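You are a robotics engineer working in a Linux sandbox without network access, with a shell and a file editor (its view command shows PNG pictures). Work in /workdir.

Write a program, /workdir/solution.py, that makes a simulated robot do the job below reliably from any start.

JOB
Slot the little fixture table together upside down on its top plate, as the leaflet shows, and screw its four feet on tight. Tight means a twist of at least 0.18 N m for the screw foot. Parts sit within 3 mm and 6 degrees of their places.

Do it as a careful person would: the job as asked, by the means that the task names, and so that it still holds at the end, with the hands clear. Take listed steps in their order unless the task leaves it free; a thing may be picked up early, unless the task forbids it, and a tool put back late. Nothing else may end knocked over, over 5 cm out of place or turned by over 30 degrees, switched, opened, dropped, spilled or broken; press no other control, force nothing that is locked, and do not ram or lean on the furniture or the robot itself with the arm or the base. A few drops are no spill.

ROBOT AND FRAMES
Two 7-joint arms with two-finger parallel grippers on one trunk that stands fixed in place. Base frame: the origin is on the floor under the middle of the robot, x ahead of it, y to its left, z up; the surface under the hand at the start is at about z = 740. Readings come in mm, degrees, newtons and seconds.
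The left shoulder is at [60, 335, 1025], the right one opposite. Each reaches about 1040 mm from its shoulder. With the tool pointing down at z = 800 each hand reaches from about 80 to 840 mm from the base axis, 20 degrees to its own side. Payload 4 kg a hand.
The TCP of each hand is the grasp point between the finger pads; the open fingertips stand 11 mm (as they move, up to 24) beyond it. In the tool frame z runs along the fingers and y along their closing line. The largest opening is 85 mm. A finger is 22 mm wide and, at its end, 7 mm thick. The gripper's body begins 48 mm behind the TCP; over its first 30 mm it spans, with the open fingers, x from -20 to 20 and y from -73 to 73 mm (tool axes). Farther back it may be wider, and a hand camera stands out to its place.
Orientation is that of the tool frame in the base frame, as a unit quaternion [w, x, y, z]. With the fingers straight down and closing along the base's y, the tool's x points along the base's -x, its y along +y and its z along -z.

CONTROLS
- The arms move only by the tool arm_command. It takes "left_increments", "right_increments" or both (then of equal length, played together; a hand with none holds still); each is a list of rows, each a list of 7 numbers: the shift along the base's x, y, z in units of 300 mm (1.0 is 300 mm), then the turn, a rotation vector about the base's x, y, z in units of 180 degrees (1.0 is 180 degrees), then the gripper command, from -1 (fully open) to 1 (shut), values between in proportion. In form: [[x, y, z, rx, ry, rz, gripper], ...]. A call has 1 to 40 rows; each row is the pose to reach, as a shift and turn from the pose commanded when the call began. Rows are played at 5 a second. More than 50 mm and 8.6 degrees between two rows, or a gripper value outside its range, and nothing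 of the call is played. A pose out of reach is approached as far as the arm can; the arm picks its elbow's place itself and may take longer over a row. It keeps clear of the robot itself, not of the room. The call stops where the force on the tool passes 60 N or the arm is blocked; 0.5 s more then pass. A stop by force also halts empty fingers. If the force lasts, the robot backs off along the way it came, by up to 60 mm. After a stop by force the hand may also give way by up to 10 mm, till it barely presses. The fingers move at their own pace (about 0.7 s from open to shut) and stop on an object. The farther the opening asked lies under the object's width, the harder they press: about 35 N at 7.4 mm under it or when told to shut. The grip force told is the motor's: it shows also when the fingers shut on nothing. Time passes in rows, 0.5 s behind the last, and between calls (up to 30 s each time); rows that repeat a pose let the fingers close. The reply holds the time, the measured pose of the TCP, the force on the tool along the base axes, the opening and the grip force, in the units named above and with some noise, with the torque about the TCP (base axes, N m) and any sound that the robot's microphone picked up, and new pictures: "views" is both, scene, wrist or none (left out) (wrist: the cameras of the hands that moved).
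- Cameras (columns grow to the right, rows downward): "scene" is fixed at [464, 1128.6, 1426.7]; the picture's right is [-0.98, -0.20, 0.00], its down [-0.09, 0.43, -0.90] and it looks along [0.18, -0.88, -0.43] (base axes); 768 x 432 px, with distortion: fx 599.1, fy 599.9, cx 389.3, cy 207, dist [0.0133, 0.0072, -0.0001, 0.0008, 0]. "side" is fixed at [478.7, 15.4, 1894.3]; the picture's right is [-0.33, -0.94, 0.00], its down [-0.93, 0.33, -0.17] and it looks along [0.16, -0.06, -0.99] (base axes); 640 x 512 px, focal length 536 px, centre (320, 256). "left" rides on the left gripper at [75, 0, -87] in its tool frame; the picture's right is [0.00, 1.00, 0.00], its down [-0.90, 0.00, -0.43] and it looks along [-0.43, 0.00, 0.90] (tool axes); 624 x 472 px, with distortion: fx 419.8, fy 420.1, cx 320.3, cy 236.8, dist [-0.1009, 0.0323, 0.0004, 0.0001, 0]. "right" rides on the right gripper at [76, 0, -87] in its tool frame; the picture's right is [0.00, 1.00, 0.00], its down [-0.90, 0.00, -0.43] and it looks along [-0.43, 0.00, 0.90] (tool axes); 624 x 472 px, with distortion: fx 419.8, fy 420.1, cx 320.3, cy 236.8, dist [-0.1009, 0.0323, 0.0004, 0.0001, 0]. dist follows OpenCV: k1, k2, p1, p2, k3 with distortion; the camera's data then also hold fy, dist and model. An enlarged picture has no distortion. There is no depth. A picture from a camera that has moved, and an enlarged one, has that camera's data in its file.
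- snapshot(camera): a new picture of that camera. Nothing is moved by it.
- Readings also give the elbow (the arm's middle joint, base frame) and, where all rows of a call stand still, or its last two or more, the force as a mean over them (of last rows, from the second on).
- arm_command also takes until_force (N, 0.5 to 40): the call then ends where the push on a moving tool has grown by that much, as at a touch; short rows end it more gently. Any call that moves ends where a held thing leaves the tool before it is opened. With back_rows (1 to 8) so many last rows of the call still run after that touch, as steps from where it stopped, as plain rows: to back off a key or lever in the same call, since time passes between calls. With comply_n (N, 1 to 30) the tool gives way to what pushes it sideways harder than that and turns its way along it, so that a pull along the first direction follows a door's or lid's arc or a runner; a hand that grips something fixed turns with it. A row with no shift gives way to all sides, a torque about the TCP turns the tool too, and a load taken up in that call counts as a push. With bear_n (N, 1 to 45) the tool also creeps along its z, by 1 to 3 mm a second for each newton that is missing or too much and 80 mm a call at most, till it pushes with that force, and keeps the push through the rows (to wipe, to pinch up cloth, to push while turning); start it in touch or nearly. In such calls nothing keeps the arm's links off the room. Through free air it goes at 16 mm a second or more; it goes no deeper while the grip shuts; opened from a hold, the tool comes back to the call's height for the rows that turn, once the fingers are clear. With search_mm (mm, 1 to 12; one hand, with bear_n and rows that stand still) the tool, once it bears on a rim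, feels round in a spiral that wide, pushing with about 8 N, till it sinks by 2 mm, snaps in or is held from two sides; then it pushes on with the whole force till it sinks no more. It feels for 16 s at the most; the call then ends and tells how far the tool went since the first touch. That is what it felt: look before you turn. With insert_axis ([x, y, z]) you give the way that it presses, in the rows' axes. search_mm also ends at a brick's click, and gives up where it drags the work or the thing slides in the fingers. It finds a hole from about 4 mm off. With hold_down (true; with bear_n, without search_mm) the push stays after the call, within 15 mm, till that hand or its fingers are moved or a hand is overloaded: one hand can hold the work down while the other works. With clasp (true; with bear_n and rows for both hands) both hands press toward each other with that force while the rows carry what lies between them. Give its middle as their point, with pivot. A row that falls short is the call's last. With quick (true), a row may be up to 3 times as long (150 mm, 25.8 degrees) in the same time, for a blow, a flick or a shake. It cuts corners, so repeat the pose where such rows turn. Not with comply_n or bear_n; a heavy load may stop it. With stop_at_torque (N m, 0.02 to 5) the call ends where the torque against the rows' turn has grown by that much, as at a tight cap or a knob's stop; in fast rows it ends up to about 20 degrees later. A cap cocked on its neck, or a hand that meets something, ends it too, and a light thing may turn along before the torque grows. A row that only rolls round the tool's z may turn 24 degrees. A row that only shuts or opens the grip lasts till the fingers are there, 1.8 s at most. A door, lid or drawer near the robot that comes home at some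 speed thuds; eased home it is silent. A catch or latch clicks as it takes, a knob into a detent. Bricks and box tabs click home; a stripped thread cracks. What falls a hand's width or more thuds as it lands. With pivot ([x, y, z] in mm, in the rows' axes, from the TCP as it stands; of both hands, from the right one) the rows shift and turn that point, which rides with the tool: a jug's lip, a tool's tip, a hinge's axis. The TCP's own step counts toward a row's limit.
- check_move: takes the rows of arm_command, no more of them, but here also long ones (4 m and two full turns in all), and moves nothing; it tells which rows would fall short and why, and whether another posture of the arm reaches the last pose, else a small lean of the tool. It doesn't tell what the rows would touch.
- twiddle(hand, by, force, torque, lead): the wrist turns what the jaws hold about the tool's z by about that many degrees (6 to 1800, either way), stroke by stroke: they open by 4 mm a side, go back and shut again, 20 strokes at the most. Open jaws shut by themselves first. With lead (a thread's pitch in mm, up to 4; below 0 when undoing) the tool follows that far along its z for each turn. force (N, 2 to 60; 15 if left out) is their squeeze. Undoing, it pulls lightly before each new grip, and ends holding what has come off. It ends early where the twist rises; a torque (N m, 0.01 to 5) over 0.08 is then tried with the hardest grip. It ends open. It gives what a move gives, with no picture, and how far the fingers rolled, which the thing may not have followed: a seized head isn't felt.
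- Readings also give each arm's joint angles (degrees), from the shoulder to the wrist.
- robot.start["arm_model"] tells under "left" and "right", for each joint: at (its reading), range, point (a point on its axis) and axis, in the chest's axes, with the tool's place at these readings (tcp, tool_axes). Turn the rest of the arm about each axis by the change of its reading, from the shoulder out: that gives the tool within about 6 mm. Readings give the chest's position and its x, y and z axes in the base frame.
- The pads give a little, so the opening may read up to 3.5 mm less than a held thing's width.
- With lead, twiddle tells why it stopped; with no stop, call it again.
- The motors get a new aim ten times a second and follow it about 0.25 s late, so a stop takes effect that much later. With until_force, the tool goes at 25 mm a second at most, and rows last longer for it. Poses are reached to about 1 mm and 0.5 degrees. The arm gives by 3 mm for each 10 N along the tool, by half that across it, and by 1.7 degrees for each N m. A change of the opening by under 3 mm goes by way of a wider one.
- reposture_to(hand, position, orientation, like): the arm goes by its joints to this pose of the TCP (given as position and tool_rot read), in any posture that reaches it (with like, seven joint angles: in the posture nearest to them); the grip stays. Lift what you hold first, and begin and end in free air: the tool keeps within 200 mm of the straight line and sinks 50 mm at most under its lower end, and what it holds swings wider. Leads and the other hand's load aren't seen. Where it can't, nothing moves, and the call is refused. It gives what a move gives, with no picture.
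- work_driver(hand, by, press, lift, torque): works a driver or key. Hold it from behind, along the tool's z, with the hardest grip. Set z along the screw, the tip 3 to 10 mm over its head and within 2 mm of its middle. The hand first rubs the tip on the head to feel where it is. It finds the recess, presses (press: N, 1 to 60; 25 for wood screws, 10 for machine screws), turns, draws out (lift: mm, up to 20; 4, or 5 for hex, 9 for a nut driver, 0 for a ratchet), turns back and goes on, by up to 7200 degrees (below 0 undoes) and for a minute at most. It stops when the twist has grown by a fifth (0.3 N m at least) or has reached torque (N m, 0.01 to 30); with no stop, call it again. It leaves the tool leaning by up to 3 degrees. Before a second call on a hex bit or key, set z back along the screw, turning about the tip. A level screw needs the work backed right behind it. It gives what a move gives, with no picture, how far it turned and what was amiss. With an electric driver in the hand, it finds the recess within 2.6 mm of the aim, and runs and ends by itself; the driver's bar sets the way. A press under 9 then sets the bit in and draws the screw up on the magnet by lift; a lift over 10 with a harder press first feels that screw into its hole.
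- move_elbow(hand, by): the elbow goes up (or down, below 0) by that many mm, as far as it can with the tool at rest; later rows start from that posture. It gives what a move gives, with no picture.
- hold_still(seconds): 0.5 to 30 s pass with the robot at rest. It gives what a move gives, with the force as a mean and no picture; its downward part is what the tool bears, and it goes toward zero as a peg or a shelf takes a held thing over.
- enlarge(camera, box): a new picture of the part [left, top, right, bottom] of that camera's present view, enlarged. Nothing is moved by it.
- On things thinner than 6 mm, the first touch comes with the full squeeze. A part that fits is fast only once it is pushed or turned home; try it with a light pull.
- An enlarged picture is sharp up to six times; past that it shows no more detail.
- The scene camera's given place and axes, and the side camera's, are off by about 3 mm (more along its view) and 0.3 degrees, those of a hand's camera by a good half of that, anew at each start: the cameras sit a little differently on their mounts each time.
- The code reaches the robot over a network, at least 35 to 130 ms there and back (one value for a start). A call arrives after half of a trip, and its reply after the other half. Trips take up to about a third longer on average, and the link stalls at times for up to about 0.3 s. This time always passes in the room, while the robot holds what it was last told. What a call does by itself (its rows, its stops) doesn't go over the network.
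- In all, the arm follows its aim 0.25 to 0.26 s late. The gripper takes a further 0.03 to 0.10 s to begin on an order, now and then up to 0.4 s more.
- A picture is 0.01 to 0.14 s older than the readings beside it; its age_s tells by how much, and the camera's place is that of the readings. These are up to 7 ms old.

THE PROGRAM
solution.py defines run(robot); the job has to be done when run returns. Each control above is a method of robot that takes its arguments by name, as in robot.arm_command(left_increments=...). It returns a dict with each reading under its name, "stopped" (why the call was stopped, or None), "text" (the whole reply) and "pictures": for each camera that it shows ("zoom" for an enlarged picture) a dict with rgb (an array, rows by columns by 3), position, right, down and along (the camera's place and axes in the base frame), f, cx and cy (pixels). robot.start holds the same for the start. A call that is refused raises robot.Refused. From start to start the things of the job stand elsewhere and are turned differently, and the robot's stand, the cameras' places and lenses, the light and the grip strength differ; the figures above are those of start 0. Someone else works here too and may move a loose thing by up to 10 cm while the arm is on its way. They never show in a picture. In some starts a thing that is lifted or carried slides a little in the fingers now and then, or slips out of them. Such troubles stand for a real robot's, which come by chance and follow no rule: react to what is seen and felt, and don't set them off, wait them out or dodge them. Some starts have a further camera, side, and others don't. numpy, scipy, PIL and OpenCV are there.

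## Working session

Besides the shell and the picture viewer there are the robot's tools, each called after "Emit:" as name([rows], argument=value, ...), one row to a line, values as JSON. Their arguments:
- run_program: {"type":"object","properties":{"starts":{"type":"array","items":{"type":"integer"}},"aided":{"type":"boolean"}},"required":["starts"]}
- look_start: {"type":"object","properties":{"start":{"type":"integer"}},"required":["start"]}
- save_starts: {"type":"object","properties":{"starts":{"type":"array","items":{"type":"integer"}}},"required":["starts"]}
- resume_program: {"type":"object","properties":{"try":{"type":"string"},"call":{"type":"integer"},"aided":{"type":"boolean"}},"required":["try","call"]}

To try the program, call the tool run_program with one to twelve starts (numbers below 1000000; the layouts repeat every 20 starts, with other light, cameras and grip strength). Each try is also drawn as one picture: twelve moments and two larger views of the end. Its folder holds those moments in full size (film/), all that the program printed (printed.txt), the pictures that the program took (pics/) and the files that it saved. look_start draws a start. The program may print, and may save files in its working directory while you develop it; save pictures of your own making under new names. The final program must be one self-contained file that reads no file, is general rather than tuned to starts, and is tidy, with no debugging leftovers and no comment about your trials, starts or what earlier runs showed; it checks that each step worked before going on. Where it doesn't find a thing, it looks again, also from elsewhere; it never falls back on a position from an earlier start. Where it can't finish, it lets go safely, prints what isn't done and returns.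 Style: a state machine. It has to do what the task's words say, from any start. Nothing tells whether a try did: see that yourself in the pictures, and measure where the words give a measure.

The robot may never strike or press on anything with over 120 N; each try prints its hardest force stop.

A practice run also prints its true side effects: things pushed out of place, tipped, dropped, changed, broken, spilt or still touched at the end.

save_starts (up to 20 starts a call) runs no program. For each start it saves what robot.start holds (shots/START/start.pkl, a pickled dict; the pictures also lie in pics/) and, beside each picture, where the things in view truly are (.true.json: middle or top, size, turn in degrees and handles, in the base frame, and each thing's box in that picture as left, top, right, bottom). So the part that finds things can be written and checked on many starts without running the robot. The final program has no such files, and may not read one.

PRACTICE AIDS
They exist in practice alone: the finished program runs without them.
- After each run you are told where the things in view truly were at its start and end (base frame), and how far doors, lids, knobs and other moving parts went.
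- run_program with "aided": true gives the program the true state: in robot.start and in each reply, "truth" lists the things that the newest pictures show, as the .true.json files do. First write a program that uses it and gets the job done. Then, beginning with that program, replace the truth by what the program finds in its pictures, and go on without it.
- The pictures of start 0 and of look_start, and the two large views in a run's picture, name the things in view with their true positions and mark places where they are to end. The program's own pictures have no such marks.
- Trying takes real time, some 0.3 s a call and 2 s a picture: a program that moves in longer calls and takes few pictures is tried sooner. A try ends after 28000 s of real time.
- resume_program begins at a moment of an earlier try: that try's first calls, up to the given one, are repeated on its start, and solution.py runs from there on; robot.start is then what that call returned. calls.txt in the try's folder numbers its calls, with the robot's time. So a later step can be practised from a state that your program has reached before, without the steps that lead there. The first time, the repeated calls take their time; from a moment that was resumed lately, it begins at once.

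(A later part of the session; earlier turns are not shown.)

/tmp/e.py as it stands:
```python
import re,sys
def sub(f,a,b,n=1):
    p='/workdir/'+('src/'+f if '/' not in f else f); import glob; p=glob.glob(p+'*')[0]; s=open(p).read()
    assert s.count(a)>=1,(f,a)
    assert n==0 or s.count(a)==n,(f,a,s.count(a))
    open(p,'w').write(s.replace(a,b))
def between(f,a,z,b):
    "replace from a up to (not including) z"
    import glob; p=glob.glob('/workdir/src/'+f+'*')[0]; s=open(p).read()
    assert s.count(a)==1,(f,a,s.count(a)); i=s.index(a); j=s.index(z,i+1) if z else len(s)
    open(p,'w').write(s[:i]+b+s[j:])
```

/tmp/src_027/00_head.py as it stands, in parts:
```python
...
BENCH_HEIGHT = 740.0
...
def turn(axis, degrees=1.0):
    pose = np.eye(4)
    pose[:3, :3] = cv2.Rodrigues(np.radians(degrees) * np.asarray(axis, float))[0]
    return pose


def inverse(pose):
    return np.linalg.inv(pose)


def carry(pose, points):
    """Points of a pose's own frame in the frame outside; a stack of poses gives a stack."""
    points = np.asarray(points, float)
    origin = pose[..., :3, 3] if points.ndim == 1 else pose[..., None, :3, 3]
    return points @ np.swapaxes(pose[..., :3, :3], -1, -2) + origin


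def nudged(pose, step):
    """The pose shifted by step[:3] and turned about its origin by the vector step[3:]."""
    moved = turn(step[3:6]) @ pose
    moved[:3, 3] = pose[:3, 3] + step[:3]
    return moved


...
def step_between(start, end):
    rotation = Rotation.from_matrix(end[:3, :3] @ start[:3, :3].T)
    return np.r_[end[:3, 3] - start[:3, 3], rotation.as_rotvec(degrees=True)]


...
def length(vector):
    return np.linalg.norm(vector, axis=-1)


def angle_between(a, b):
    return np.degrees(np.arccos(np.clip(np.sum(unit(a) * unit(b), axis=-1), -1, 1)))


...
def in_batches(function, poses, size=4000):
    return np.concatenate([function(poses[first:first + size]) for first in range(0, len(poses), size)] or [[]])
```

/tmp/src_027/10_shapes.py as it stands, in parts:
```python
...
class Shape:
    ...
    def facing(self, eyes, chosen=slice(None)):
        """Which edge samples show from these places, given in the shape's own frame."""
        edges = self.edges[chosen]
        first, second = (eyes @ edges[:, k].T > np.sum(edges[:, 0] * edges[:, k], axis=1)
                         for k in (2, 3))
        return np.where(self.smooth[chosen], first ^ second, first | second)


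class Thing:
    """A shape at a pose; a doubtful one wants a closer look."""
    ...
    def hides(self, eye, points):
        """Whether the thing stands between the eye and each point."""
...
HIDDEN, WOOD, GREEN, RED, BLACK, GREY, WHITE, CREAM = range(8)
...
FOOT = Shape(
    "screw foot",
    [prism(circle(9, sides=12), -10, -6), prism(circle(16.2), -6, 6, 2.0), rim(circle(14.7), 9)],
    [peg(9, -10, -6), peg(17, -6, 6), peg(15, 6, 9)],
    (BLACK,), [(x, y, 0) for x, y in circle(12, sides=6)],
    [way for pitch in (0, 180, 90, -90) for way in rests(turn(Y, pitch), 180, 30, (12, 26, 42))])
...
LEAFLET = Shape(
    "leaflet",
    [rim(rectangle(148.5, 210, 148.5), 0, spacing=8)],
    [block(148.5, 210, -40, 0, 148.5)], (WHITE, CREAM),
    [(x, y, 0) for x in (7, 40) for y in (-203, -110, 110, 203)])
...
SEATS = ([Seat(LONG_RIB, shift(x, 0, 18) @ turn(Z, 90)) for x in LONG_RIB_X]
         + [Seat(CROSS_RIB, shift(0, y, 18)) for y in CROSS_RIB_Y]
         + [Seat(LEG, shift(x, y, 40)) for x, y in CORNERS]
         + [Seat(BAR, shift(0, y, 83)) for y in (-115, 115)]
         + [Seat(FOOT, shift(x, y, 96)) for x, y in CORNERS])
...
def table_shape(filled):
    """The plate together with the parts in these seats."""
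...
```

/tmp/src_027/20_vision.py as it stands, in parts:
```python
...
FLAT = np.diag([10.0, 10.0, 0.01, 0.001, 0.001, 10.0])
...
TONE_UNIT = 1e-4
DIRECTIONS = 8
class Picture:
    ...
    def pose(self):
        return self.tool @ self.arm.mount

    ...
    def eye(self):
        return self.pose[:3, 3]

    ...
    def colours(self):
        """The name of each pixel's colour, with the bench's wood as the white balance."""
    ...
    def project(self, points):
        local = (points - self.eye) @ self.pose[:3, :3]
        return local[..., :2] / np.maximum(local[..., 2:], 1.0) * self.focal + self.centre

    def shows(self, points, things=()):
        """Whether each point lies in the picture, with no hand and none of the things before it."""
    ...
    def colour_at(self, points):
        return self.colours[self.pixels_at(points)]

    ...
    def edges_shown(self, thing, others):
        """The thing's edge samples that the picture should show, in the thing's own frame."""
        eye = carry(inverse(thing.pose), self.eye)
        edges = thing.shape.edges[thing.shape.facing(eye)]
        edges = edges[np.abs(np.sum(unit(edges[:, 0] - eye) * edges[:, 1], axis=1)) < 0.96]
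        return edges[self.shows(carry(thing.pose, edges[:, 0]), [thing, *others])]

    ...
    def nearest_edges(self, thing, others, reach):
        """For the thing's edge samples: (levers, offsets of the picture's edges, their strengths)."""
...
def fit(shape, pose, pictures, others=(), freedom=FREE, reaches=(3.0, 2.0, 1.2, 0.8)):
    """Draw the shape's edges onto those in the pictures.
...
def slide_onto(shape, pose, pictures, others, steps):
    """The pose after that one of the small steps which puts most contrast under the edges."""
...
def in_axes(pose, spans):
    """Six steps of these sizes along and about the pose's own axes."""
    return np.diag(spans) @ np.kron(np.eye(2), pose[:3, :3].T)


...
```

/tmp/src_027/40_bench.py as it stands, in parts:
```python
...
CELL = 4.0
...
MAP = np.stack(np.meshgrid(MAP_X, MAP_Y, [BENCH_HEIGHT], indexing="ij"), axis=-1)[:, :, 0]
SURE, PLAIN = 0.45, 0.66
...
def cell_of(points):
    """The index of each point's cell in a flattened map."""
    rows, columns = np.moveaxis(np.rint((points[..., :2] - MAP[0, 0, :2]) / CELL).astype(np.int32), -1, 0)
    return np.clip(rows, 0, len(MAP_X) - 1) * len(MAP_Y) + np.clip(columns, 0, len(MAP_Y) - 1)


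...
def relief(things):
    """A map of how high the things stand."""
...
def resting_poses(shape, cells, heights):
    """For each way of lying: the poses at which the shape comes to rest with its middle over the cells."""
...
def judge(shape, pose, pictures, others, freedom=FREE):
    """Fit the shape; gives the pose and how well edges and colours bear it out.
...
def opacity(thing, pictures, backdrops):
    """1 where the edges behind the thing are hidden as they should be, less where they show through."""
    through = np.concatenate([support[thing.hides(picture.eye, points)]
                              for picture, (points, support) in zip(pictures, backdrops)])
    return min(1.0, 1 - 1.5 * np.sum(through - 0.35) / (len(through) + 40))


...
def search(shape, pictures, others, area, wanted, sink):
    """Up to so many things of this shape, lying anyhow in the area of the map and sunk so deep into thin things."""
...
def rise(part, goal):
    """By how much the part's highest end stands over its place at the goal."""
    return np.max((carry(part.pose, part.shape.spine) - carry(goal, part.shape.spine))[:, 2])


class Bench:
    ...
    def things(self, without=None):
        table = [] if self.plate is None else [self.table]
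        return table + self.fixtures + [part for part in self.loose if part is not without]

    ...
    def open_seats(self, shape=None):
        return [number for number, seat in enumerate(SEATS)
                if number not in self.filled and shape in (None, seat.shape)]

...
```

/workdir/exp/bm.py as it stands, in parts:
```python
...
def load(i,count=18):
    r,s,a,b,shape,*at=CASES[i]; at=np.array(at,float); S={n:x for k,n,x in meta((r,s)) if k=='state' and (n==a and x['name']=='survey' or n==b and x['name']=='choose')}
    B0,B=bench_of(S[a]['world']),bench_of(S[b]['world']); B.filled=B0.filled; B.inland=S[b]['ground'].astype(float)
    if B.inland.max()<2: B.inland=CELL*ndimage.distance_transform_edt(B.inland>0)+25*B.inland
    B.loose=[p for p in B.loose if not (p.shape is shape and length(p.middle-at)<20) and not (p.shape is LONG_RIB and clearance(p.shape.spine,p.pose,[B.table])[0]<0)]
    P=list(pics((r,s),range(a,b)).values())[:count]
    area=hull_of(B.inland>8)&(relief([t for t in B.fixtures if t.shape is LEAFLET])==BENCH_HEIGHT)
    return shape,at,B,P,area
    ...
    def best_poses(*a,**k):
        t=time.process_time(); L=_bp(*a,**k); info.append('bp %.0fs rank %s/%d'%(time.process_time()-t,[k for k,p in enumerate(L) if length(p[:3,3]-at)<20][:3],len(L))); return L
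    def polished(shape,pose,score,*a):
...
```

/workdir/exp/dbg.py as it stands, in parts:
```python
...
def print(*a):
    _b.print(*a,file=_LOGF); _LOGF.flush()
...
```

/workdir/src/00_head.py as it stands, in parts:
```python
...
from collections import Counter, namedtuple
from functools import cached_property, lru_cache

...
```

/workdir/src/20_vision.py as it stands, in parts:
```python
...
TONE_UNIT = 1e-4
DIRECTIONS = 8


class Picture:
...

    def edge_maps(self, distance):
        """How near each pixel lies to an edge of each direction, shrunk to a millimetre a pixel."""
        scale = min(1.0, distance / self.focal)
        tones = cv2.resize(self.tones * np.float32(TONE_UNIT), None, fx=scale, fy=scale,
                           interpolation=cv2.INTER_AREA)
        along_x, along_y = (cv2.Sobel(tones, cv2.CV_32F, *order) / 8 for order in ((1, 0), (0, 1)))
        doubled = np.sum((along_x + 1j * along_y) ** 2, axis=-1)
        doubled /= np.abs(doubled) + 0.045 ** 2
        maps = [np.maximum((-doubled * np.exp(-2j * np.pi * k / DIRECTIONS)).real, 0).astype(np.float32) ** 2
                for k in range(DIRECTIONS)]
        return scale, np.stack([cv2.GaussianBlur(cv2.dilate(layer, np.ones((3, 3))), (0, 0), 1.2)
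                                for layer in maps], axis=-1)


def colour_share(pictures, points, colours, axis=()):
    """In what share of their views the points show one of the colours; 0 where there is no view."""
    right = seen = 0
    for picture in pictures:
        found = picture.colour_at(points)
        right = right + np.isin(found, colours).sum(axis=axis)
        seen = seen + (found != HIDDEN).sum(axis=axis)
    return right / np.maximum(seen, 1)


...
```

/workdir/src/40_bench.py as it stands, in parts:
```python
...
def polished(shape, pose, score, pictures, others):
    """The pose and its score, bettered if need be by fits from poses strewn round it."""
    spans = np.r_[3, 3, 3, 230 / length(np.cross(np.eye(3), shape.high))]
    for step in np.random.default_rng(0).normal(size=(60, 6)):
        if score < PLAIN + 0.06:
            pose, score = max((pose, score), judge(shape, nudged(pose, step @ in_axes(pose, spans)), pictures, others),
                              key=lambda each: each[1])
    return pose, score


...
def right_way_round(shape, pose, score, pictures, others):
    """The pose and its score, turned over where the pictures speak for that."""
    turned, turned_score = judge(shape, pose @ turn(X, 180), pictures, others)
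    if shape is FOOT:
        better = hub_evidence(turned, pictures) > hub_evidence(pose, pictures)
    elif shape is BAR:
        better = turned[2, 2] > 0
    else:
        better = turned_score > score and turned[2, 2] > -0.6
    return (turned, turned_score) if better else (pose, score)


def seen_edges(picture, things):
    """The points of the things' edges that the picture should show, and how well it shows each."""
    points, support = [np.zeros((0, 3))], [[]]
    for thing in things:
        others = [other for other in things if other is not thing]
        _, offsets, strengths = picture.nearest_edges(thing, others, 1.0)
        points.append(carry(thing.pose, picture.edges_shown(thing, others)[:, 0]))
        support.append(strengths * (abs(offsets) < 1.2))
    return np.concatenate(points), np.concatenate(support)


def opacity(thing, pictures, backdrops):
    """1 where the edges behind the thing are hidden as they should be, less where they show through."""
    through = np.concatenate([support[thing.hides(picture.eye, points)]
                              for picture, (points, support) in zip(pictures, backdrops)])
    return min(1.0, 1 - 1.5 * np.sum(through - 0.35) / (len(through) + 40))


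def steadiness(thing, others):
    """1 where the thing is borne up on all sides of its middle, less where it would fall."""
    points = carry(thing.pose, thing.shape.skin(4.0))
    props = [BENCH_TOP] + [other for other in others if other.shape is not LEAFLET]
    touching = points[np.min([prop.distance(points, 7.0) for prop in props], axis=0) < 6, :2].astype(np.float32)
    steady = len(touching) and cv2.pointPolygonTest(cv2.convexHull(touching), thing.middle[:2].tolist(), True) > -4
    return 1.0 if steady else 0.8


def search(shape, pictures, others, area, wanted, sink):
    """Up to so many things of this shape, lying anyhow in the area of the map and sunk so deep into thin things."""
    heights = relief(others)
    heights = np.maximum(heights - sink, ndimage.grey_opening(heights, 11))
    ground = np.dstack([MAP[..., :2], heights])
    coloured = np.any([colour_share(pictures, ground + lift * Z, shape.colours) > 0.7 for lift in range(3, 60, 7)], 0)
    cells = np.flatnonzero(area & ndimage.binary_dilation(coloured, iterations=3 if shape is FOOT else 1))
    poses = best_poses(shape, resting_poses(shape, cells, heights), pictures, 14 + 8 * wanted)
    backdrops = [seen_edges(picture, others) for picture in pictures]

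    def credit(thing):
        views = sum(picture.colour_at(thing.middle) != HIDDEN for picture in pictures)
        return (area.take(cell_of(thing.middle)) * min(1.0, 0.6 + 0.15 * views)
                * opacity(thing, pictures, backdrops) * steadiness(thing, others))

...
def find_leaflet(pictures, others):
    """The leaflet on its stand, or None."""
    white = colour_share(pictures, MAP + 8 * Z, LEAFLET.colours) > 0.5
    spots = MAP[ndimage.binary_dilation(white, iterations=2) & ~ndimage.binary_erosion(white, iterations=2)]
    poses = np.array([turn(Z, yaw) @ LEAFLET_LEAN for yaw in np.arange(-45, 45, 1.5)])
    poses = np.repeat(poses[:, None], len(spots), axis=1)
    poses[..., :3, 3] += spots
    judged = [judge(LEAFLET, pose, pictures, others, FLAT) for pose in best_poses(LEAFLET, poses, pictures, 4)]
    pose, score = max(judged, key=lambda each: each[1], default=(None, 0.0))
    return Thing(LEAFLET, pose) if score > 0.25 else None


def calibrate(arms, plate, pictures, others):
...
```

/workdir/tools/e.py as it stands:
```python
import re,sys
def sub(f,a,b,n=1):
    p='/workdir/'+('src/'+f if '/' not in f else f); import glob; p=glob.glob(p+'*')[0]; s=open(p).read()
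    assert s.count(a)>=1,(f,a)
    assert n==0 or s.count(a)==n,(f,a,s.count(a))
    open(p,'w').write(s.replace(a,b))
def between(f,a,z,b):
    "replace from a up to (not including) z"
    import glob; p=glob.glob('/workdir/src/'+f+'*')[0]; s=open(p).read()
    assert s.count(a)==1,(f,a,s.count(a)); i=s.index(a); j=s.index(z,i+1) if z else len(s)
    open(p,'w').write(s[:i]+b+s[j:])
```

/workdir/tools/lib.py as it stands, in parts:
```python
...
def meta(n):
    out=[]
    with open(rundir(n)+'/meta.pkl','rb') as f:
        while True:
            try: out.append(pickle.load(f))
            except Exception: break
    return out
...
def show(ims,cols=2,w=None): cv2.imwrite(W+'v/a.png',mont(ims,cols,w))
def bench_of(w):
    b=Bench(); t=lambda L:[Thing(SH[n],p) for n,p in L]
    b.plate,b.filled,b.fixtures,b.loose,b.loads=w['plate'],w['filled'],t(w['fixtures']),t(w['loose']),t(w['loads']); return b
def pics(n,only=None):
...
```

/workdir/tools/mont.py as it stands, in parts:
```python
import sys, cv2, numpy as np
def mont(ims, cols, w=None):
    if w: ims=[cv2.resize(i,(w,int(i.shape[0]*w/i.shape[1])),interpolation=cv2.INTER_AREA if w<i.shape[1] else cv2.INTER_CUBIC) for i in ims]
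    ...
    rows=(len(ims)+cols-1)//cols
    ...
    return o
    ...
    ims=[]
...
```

```bash
cd /workdir; cat > /tmp/p.py <<'E'
__name__='x'
exec(open('/workdir/exp/bm.py').read())
import cProfile,pstats
shape,at,B,P,area=load(0)
_l=likeness
def likeness(shape,poses,*a): print(len(poses)); return _l(shape,poses,*a)
cProfile.runctx('search(shape,P,B.things(),area,1,0)',globals(),{},'/tmp/prof'); pstats.Stats('/tmp/prof').sort_stats('cumtime').print_stats(14)
print(area.sum(),[p.rgb.shape for p in P][:2],[round(p.focal) for p in P],[round(length(p.eye-at)) for p in P if p.shows(at[None])[0]])
E
OMP_NUM_THREADS=1 python3 /tmp/p.py | cut -c1-130 | grep -v '^$'; R=130 tools/crop 27 27 678 -264 756 554 600
```

```text
1696416
8000
Wed Dec 23 00:51:07 2026    /tmp/prof
         9247796 function calls (9247786 primitive calls) in 68.214 seconds
   Ordered by: cumulative time
   List reduced from 306 to 14 due to restriction <14>
   ncalls  tottime  percall  cumtime  percall filename:lineno(function)
        1    0.000    0.000   68.214   68.214 {built-in method builtins.exec}
        1    0.000    0.000   68.214   68.214 <string>:1(<module>)
        1    0.004    0.004   68.213   68.213 /workdir/src/40_bench.py:157(search)
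        1    0.084    0.084   49.601   49.601 /workdir/src/20_vision.py:224(best_poses)
      451    0.053    0.000   35.475    0.079 /workdir/src/20_vision.py:227(<genexpr>)
      451    0.004    0.000   35.423    0.079 /workdir/src/20_vision.py:226(<genexpr>)
      601    0.179    0.000   28.929    0.048 /workdir/src/20_vision.py:127(colour_share)
    13842    4.796    0.000   25.242    0.002 /workdir/src/20_vision.py:68(colour_at)
    13842    0.314    0.000   20.282    0.001 /workdir/src/20_vision.py:64(pixels_at)
     5372    0.205    0.000   16.671    0.003 /workdir/src/20_vision.py:99(nearest_edges)
      142    0.003    0.000   16.656    0.117 /workdir/src/40_bench.py:72(judge)
      142    0.047    0.000   16.460    0.116 /workdir/src/20_vision.py:145(fit)
    35475   15.951    0.000   16.098    0.000 /workdir/src/20_vision.py:51(project)
     5624    0.142    0.000   14.289    0.003 /workdir/src/20_vision.py:74(edges_shown)
38319 [(471, 624, 3), (471, 624, 3)] [390, 390, 390, 390, 390, 390, 390, 390, 390, 390, 390, 390, 390, 390, 390, 390, 390, 390] [4
```

View /workdir/v/a.png

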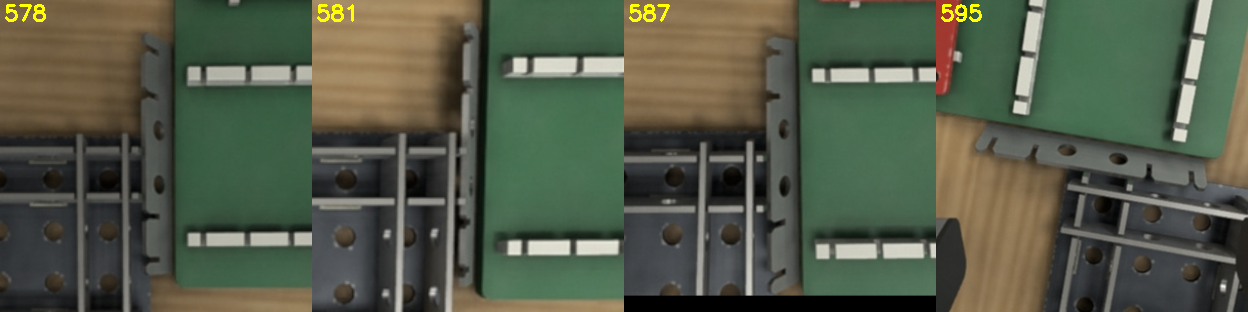

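```bash
cd /workdir; python3 - <<'E'
exec(open('tools/e.py').read())
between('20','''
    def edge_maps(self, distance):''','''

def colour_share''','')
between('20','def likeness(shape',None,'''class Sketch:
    """A picture's edges, sorted by direction at about a millimetre a pixel; those of the known things are faint."""

    def __init__(self, picture, known):
        self.picture = picture
        self.scale = np.clip((BENCH_HEIGHT - picture.eye[2]) / picture.pose[2, 2] / picture.focal, 0.2, 1.0)
        strokes, support = [np.zeros((0, 2, 3))], [[]]
        for thing in known:
            others = [other for other in known if other is not thing]
            _, offsets, strengths = picture.nearest_edges(thing, others, 1.0)
            strokes.append(carry(thing.pose, [[1, -5], [1, 5]] @ picture.edges_shown(thing, others)[:, :2]))
            support.append(strengths * (abs(offsets) < 1.2))
        strokes, self.support = np.concatenate(strokes), np.concatenate(support)
        self.points = strokes.mean(axis=1)
        tones = self.shrunk(picture.tones * np.float32(TONE_UNIT))
        along_x, along_y = (cv2.Sobel(tones, cv2.CV_32F, *order) / 8 for order in ((1, 0), (0, 1)))
        doubled = np.sum((along_x + 1j * along_y) ** 2, axis=-1)
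        doubled /= np.abs(doubled) + 0.045 ** 2
        lines = ((picture.project(strokes) + 0.5) * self.scale).astype(np.int32)
        doubled *= cv2.polylines(np.ones(doubled.shape, np.float32), lines, False, FAINT, 3)
        maps = [np.maximum((-doubled * np.exp(-2j * np.pi * k / DIRECTIONS)).real, 0).astype(np.float32) ** 2
                for k in range(DIRECTIONS)]
        maps = [cv2.GaussianBlur(cv2.dilate(layer, np.ones((3, 3))), (0, 0), 1.2) for layer in maps]
        self.maps = (1 + 254 * np.stack(maps, axis=-1)).astype(np.uint8)
        self.maps[self.shrunk(np.float32(picture.colours == HIDDEN)) > 0] = HIDDEN
        self.maps[-1] = self.maps[:, -1] = HIDDEN

    def shrunk(self, image):
        return cv2.resize(image, None, fx=self.scale, fy=self.scale, interpolation=cv2.INTER_AREA)

    def meet(self, shape, chosen, poses):
        """For each pose, how many of the chosen edge samples meet an edge, and how many show."""
        picture, edges = self.picture, shape.edges[chosen]
        ends = np.c_[np.r_[edges[:, 0], edges[:, 0] + edges[:, 1]], np.ones(2 * len(edges))].astype(np.float32)
        local = (inverse(picture.pose) @ poses)[:, :3].astype(np.float32)
        x, y, depth = np.moveaxis(local @ ends.T, 1, 0)
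        pixels = (x + 1j * y) * (picture.focal / np.maximum(depth, 1)) + complex(*picture.centre + 0.5)
        at, ahead = np.split(pixels * float(self.scale), 2, axis=1)
        layer = np.rint(np.angle(ahead - at) * (DIRECTIONS / np.pi)).astype(np.int32) % DIRECTIONS
        met = self.maps[np.clip(at.imag, 0, self.maps.shape[0] - 1).astype(np.int32),
                        np.clip(at.real, 0, self.maps.shape[1] - 1).astype(np.int32), layer]
        met *= shape.facing(-np.einsum("nij,ni->nj", local[..., :3], local[..., 3]), chosen)
        return np.c_[met.sum(axis=1) / 255, np.count_nonzero(met, axis=1)]


def likeness(shape, poses, sketches, samples):
    """For each of many poses, how well so many of the shape's edge samples meet the sketches' edges."""
    chosen = np.random.default_rng(0).permutation(len(shape.edges))[:samples]
    sums = np.zeros((len(poses), 2))
    for sketch in sketches:
        in_view = sketch.picture.colour_at(poses[:, :3, 3]) != HIDDEN
        if in_view.any():
            sums[in_view] += in_batches(partial(sketch.meet, shape, chosen), poses[in_view])
    return sums[:, 0] / (sums[:, 1] + 0.2 * len(chosen))


def best_poses(shape, poses, shares, sketches, count):
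    """So many of the poses, unlike each other, at which the shape best matches the edges and the colours."""
    for samples, keep in ((36, 20000), (240, 8000)):
        order = np.argsort(-likeness(shape, poses, sketches, samples) * shares)[:keep]
        poses, shares = poses[order], shares[order]
    best = []
    while len(poses) and len(best) < count:
        best.append(poses[0])
        poses = poses[(length(poses[:, :3, 3] - poses[0, :3, 3]) > 12)
                      | (angle_between(poses[:, :3, 2], poses[0, :3, 2]) > 50)]
    return np.reshape(best, (-1, 4, 4)).astype(float)


def strewn(shape, count, spread):
    """So many small moves in the shape's own frame, the same at each call; the first is none."""
    steps = np.random.default_rng(0).normal(size=(count, 6)) * spread
    steps[0] = 0
    steps[:, 3:] *= 77 / length(np.cross(np.eye(3), shape.high))
    return np.array([nudged(np.eye(4), step) for step in steps])


def climbed(shape, poses, sketches):
    """Each pose moved to the best match with the sketches round it, if need be turned over."""
    for spread in (6.0, 4.0, 2.5, 1.5):
        moves = strewn(shape, 80, spread)
        trials = poses[:, None] @ np.r_[moves, moves[:20] @ turn(X, 180)]
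        scores = likeness(shape, trials.reshape(-1, 4, 4), sketches, 120).reshape(trials.shape[:2])
        poses = trials[np.arange(len(poses)), scores.argmax(axis=1)]
    return poses
''')
sub('20','DIRECTIONS = 8\n','DIRECTIONS = 8\nFAINT = 0.5\n')
sub('00','cached_property, lru_cache','cached_property, lru_cache, partial')
between('40','def seen_edges','def steadiness','''def opacity(thing, sketches):
    """1 where the known edges behind the thing are hidden as they should be, less where they show through."""
    through = np.concatenate([sketch.support[thing.hides(sketch.picture.eye, sketch.points)] for sketch in sketches])
    return min(1.0, 1 - 1.5 * np.sum(through - 0.35) / (len(through) + 40))


''')
between('40','def search(shape','''
    def credit''','''def likely_poses(shape, sketches, heights, area, count):
    """So many poses on the heights in the area of the map that edges and colours speak for."""
    pictures = [sketch.picture for sketch in sketches]
    tints = np.zeros((int(160 / CELL), area.size), np.float32)
    for level, tint in enumerate(tints):
        tint[area.ravel()] = colour_share(pictures, MAP[area] + level * CELL * Z, shape.colours)

    def tint_at(points):
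        levels = np.clip((points[..., 2] - BENCH_HEIGHT) / CELL + 0.5, 0, len(tints) - 1)
        return tints[levels.astype(np.int32), cell_of(points)]

    ground = np.dstack([MAP[..., :2], heights])
    coloured = np.any([tint_at(ground + lift * Z) > 0.7 for lift in range(3, 60, 7)], axis=0)
    cells = np.flatnonzero(area & ndimage.binary_dilation(coloured, iterations=3 if shape is FOOT else 1))
    ways = ((poses, tint_at(carry(poses, shape.spine)).mean(axis=1)) for poses in resting_poses(shape, cells, heights))
    poses, shares = map(np.concatenate, zip(*((poses[share > 0.55], share[share > 0.55]) for poses, share in ways)))
    poses = climbed(shape, best_poses(shape, poses, shares, sketches, 8 * count), sketches)
    shares = colour_share(pictures, carry(poses, shape.spine), shape.colours, -1)
    return best_poses(shape, poses, shares, sketches, count)


def search(shape, pictures, others, area, wanted, sink):
    """Up to so many things of this shape, lying anyhow in the area of the map and sunk so deep into thin things."""
    sketches = [Sketch(picture, others) for picture in pictures]
    heights = relief(others)
    heights = np.maximum(heights - sink, ndimage.grey_opening(heights, 11))
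    poses = likely_poses(shape, sketches, heights, area, 14 + 8 * wanted)
''')
sub('40','opacity(thing, pictures, backdrops)','opacity(thing, sketches)')
between('40','    poses = np.repeat(poses[:, None], len(spots), axis=1)','    pose, score = max(judged, key=lambda each: each[1], default','''    poses = np.repeat(poses[:, None], len(spots), axis=1)
    poses[..., :3, 3] += spots
    shares = np.array([colour_share(pictures, carry(way, LEAFLET.spine), LEAFLET.colours, -1) for way in poses])
    sketches = [Sketch(picture, []) for picture in pictures]
    poses = best_poses(LEAFLET, poses[shares > 0.6], shares[shares > 0.6], sketches, 4)
    judged = [judge(LEAFLET, pose, pictures, others, FLAT) for pose in poses]
''')
sub('exp/bm.py',"for k,p in enumerate(L) if length(p[:3,3]-at)<20][:3],len(L))); return L","for k,p in enumerate(L) if length(p[:3,3]-at)<20][:3],len(L))+(str(likeness(a[0],L[:3],a[3],240)) if len(L)<40 else '')); return L")
E
time tools/bm 'range(8)' | cut -c1-220
```

```text
0 cross rib 18 46s OK [677.7 -264.2 755.9 y0.4 z[0.0, -0.59, -0.81]] bp 10s rank [0, 1, 3]/176 bp 0s rank [0, 1, 4]/22[0.66 0.49 0.45] *0.81>0.81 0.45>0.52 0.35>0.40
1 cross rib 18 41s OK [677.7 -264.3 755.6 y0.5 z[0.01, -0.59, -0.81]] bp 9s rank [0, 1, 2]/176 bp 0s rank [0, 1, 2]/22[0.66 0.56 0.52] *0.80>0.80 *0.50>0.80 0.35>0.49
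2 cross rib 18 51s OK [595.7 -207.0 763.8 y0.3 z[0.0, -0.0, 1.0]] bp 14s rank []/176 bp 0s rank [0, 1, 3]/22[0.43 0.49 0.37] *0.79>0.79 *0.51>0.54 0.55>0.72
3 cross rib 18 29s none bp 14s rank []/176 bp 0s rank [0]/22[0.45 0.44 0.43]
4 stub leg 18 23s OK [845.6 340.1 764.0 y73.5 z[0.92, -0.29, -0.27]] bp 5s rank [0, 1, 2]/176 bp 0s rank [0, 1]/22[0.49 0.36 0.27] *0.67>0.72 0.53>0.65 0.57>0.68
5 stub leg 18 11s OK [845.5 340.3 764.2 y170.5 z[0.93, -0.29, -0.24]] bp 4s rank [0, 1, 2]/176 bp 0s rank [0, 1, 2]/22[0.49 0.36 0.34] *0.71>0.73 0.60>0.72
6 cross rib 15 35s OK [633.4 -127.6 758.0 y-179.5 z[-0.0, -0.0, 1.0]] bp 11s rank [0, 1, 2]/176 bp 0s rank [0, 1, 2]/22[0.61 0.54 0.52] *0.79>0.79 0.56>0.64
7 cross rib 15 31s OK [623.0 -218.4 758.0 y-0.1 z[-0.0, -0.0, 1.0]] bp 13s rank [0, 1, 2]/176 bp 0s rank [0, 1, 2]/22[0.63 0.55 0.53] *0.86>0.86 0.62>0.89
real	2m37.460s
user	4m26.991s
sys	0m2.551s
```

```bash
cd /workdir; python3 - <<'E'
exec(open('tools/e.py').read())
sub('40','better = turned_score > score and turned[2, 2] > -0.6','better = turned_score + 0.06 * turned[2, 2] > score')
between('40','    spans = np.r_[3, 3, 3, 230','    return pose, score','''    for move in strewn(shape, 30, 3.0):
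        if score < PLAIN + 0.06:
            pose, score = max((pose, score), judge(shape, pose @ move, pictures, others), key=lambda each: each[1])
''')
E
time tools/bm 'range(8,22)' | cut -c1-220
```

```text
8 cross rib 18 34s OK [633.5 -337.8 769.6 y179.8 z[-0.0, -1.0, -0.02]] bp 17s rank [0, 1, 2]/176 bp 0s rank [0, 1]/22[0.86 0.46 0.56] *0.90>0.90
9 long rib 15 55s OK [603.7 -51.9 752.0 y99.1 z[0.99, 0.16, 0.01]] bp 11s rank [0, 1, 2]/176 bp 0s rank [0, 1]/22[0.73 0.49 0.44] *0.93>0.93 0.55>0.55 0.46>0.47
10 long rib 18 51s OK [635.8 203.1 791.4 y148.7 z[-0.52, -0.86, 0.02]] bp 15s rank [0, 1, 4]/176 bp 0s rank [0, 15]/22[0.62 0.44 0.39] *0.89>0.89 0.47>0.49
11 long rib 18 43s OK [698.0 250.0 746.5 y172.8 z[0.12, 0.97, -0.2]] bp 12s rank [0, 1, 3]/176 bp 0s rank [0, 1, 3]/22[0.72 0.45 0.45] *0.89>0.89
12 long rib 18 43s OK [614.7 149.3 770.2 y148.2 z[0.51, 0.85, 0.08]] bp 13s rank [0, 1, 2]/176 bp 0s rank [0, 2, 4]/22[0.7  0.44 0.39] *0.89>0.89
13 long rib 18 62s OK [665.2 148.3 773.1 y-0.1 z[0.0, 1.0, 0.01]] bp 12s rank [0, 1, 3]/176 bp 0s rank [0, 8, 13]/22[0.59 0.45 0.38] *0.91>0.91 0.38>0.40 0.37>0.47
14 tie bar 15 12s OK [744.2 -311.5 755.0 y88.0 z[-0.0, 0.0, 1.0]] bp 1s rank [0, 1, 3]/93 bp 0s rank [0, 1]/22[0.8  0.78 0.47] *0.88>0.88 0.48>0.48
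15 tie bar 15 12s OK [779.6 -208.0 751.3 y90.9 z[-0.03, 0.11, 0.99]] bp 1s rank [0, 1, 2]/115 bp 0s rank [0, 1, 2]/22[0.78 0.63 0.53] *0.88>0.88 0.69>0.87 *0.38>0.52
16 tie bar 15 11s OK [903.7 -370.7 748.0 y90.2 z[0.53, 0.0, 0.85]] bp 0s rank [0, 1, 2]/115 bp 0s rank [0, 1, 2]/22[0.6  0.55 0.55] *0.82>0.82 *0.52>0.65 0.46>0.55
17 stub leg 18 23s OK [668.8 79.6 761.9 y94.1 z[0.55, 0.82, 0.15]] bp 12s rank [0, 1, 2]/176 bp 0s rank [0, 1, 2]/22[0.53 0.41 0.37] *0.80>0.80 0.51>0.51 0.56>0.58
18 stub leg 15 22s OK [682.6 -255.1 766.8 y147.4 z[-0.54, -0.84, 0.0]] bp 8s rank [0, 1, 2]/176 bp 0s rank [0, 1, 2]/22[0.57 0.38 0.39] *0.75>0.75 0.60>0.61 0.56>0.56
19 screw foot 15 6s OK [616.2 -73.8 749.0 y-106.6 z[0.0, 0.0, -1.0]] bp 0s rank [0, 1, 2]/74 bp 0s rank [0, 1]/22[0.77 0.7  0.21] *0.82>0.82 0.56>0.75
20 screw foot 15 10s OK [687.2 166.4 762.0 y112.0 z[-0.0, -0.0, 1.0]] bp 1s rank [0, 1, 64]/176 bp 0s rank [0, 1]/22[0.65 0.6  0.31] *0.82>0.82 0.55>0.57 0.48>0.52
21 cross rib 18 35s OK [595.2 -211.0 781.6 y0.3 z[-0.0, 0.47, 0.88]] bp 16s rank [0, 3, 7]/176 bp 0s rank [0, 3]/22[0.45 0.55 0.36] *0.74>0.74
real	3m59.005s
user	6m59.943s
sys	0m3.086s
```

```bash
cd /workdir; cat > /tmp/p.py <<'E'
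exec(open('/workdir/tools/lib.py').read())
L=[(24,34,606,688),(24,34,840,916),(24,46,269,327),(27,13,311,389),(27,19,408,464),(27,19,509,567),(27,27,253,309),(27,34,436,512),(27,34,549,641),(27,46,475,545),(27,46,555,614),(27,46,756,874),(27,9,429,527),(27,34,756,871),(27,13,580,639),(27,27,554,648),(27,13,784,836),(27,13,949,1005),(27,19,1251,1308)]
for r,s,a,b in L[int(sys.argv[1])::2]:
    S={n:x for k,n,x in meta((r,s)) if k=='state' and (n==a and x['name']=='survey' or n==b and x['name']=='choose')}
    B0,B=bench_of(S[a]['world']),bench_of(S[b]['world']); B.filled=B0.filled; B.loose=B0.loose
    P=list(pics((r,s),range(a,b)).values())[:12]; out=[]
    due=SEATS[B.open_seats()[0]].shape
    for n in [n for n in range(19) if SEATS[n].shape is due or n in B.filled and len(B.filled)<5]:
        shape,goal=SEATS[n].shape,B.plate@SEATS[n].pose; others=[Thing(table_shape(B.filled-{n}),B.plate),*B.loose]
        fr=in_axes(goal,[0.3,0.3,5,0.3,5,0.1])
        p,su=fit(shape,slide_onto(shape,goal,P,others,np.outer(np.arange(-2,9,0.5),np.eye(6)[2])),P,others,fr)
        q,s2=fit(shape,goal,P,others,in_axes(goal,[0.3,0.3,.3,3,.1,0.1]))
        st=step_between(np.eye(4),inverse(goal)@q)
        out.append('%d%s %.2f/%.1f %.2f/r%.0f'%(n,'+' if n in B.filled else '-',su,rise(Thing(shape,p),goal),s2,st[3]))
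    print(r,s,a,' | '.join(out),flush=True)
E
export OMP_NUM_THREADS=1; python3 /tmp/p.py 0 > /tmp/o0 & python3 /tmp/p.py 1 > /tmp/o1; wait; cat /tmp/o0 /tmp/o1
```

```text
24 34 606 0+ 0.82/2.1 0.80/r0 | 1+ 0.77/1.9 0.76/r1 | 2- 0.21/4.5 0.19/r-2 | 3- 0.16/0.3 0.15/r-1
24 46 269 0+ 0.83/1.6 0.82/r0 | 1- 0.83/3.3 0.78/r0 | 2- 0.21/-1.1 0.18/r-0 | 3- 0.20/8.4 0.14/r0
27 19 408 0+ 0.80/3.7 0.78/r1 | 1+ 0.75/3.7 0.73/r0 | 2+ 0.72/1.4 0.79/r2 | 3- 0.19/-1.9 0.17/r4
27 27 253 0+ 0.80/0.9 0.80/r-0 | 1+ 0.57/1.5 0.53/r-1 | 2- 0.20/-3.8 0.16/r1 | 3- 0.15/4.8 0.14/r2
27 34 549 0+ 0.75/3.3 0.73/r-0 | 1+ 0.80/2.6 0.79/r0 | 2+ 0.71/0.5 0.72/r0 | 3+ 0.77/-0.3 0.77/r0 | 4- 0.25/5.5 0.22/r1 | 5- 0.22/10.1 0.22/r3 | 6- 0.24/8.6 0.20/r2 | 7- 0.22/4.6 0.22/r3 | 8- 0.21/8.6 0.18/r-2
27 46 555 0+ 0.82/2.6 0.80/r-1 | 1+ 0.79/3.2 0.73/r-1 | 2- 0.20/2.6 0.19/r-1 | 3- 0.22/11.1 0.16/r-1
27 9 429 0+ 0.72/1.0 0.73/r-0 | 1+ 0.67/1.7 0.66/r-0 | 2+ 0.80/0.8 0.80/r1 | 3- 0.21/-2.5 0.18/r1
27 13 580 4+ 0.77/1.0 0.76/r-0 | 5+ 0.87/0.6 0.87/r0 | 6- 0.23/6.9 0.19/r1 | 7- 0.23/8.8 0.21/r1 | 8- 0.27/-0.9 0.24/r2
27 13 784 9+ 0.83/-0.5 0.82/r0 | 10- 0.41/1.3 0.46/r-1 | 11- 0.47/-1.0 0.37/r-0 | 12- 0.44/3.2 0.37/r-1
27 19 1251 15+ 0.79/-0.4 0.79/r1 | 16- 0.37/4.9 0.31/r1 | 17- 0.36/4.8 0.33/r1 | 18- 0.38/5.7 0.37/r-0
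24 34 840 0+ 0.75/2.5 0.74/r0 | 1+ 0.76/1.5 0.75/r1 | 2- 0.16/3.0 0.17/r2 | 3- 0.18/9.4 0.12/r2
27 13 311 0+ 0.40/-0.8 0.47/r0 | 1+ 0.65/0.9 0.64/r1 | 2- 0.23/-1.3 0.19/r3 | 3- 0.23/-3.0 0.19/r3
27 19 509 0+ 0.83/2.1 0.81/r1 | 1+ 0.74/2.3 0.73/r0 | 2+ 0.84/-0.1 0.83/r1 | 3+ 0.77/0.1 0.77/r0 | 4- 0.35/-1.1 0.25/r-2 | 5- 0.29/4.3 0.24/r0 | 6- 0.23/7.3 0.20/r2 | 7- 0.30/5.5 0.26/r-0 | 8- 0.29/-1.6 0.23/r2
27 34 436 0+ 0.72/1.1 0.72/r-0 | 1+ 0.72/1.0 0.71/r1 | 2+ 0.70/1.1 0.70/r0 | 3- 0.22/9.1 0.16/r-2
27 46 475 0+ 0.83/4.7 0.81/r1 | 1+ 0.76/5.6 0.75/r-1 | 2- 0.24/-4.4 0.18/r0 | 3- 0.18/-2.3 0.15/r1
27 46 756 0+ 0.77/5.6 0.75/r1 | 1+ 0.74/2.9 0.70/r0 | 2+ 0.74/2.4 0.77/r2 | 3+ 0.76/-0.5 0.78/r1 | 4- 0.84/2.1 0.80/r-2 | 5- 0.25/7.4 0.25/r3 | 6- 0.28/7.1 0.26/r-2 | 7- 0.22/7.4 0.21/r-4 | 8- 0.23/9.9 0.19/r0
27 34 756 4+ 0.81/0.3 0.80/r0 | 5- 0.78/1.0 0.77/r-0 | 6- 0.23/4.5 0.18/r2 | 7- 0.24/10.9 0.21/r-1 | 8- 0.30/6.4 0.25/r2
27 27 554 4+ 0.81/0.6 0.82/r0 | 5+ 0.77/0.4 0.75/r-1 | 6+ 0.80/2.1 0.75/r1 | 7+ 0.79/1.7 0.72/r0 | 8- 0.24/10.6 0.20/r-2
27 13 949 13- 0.38/2.1 0.38/r-0 | 14- 0.38/-0.6 0.37/r-0
```

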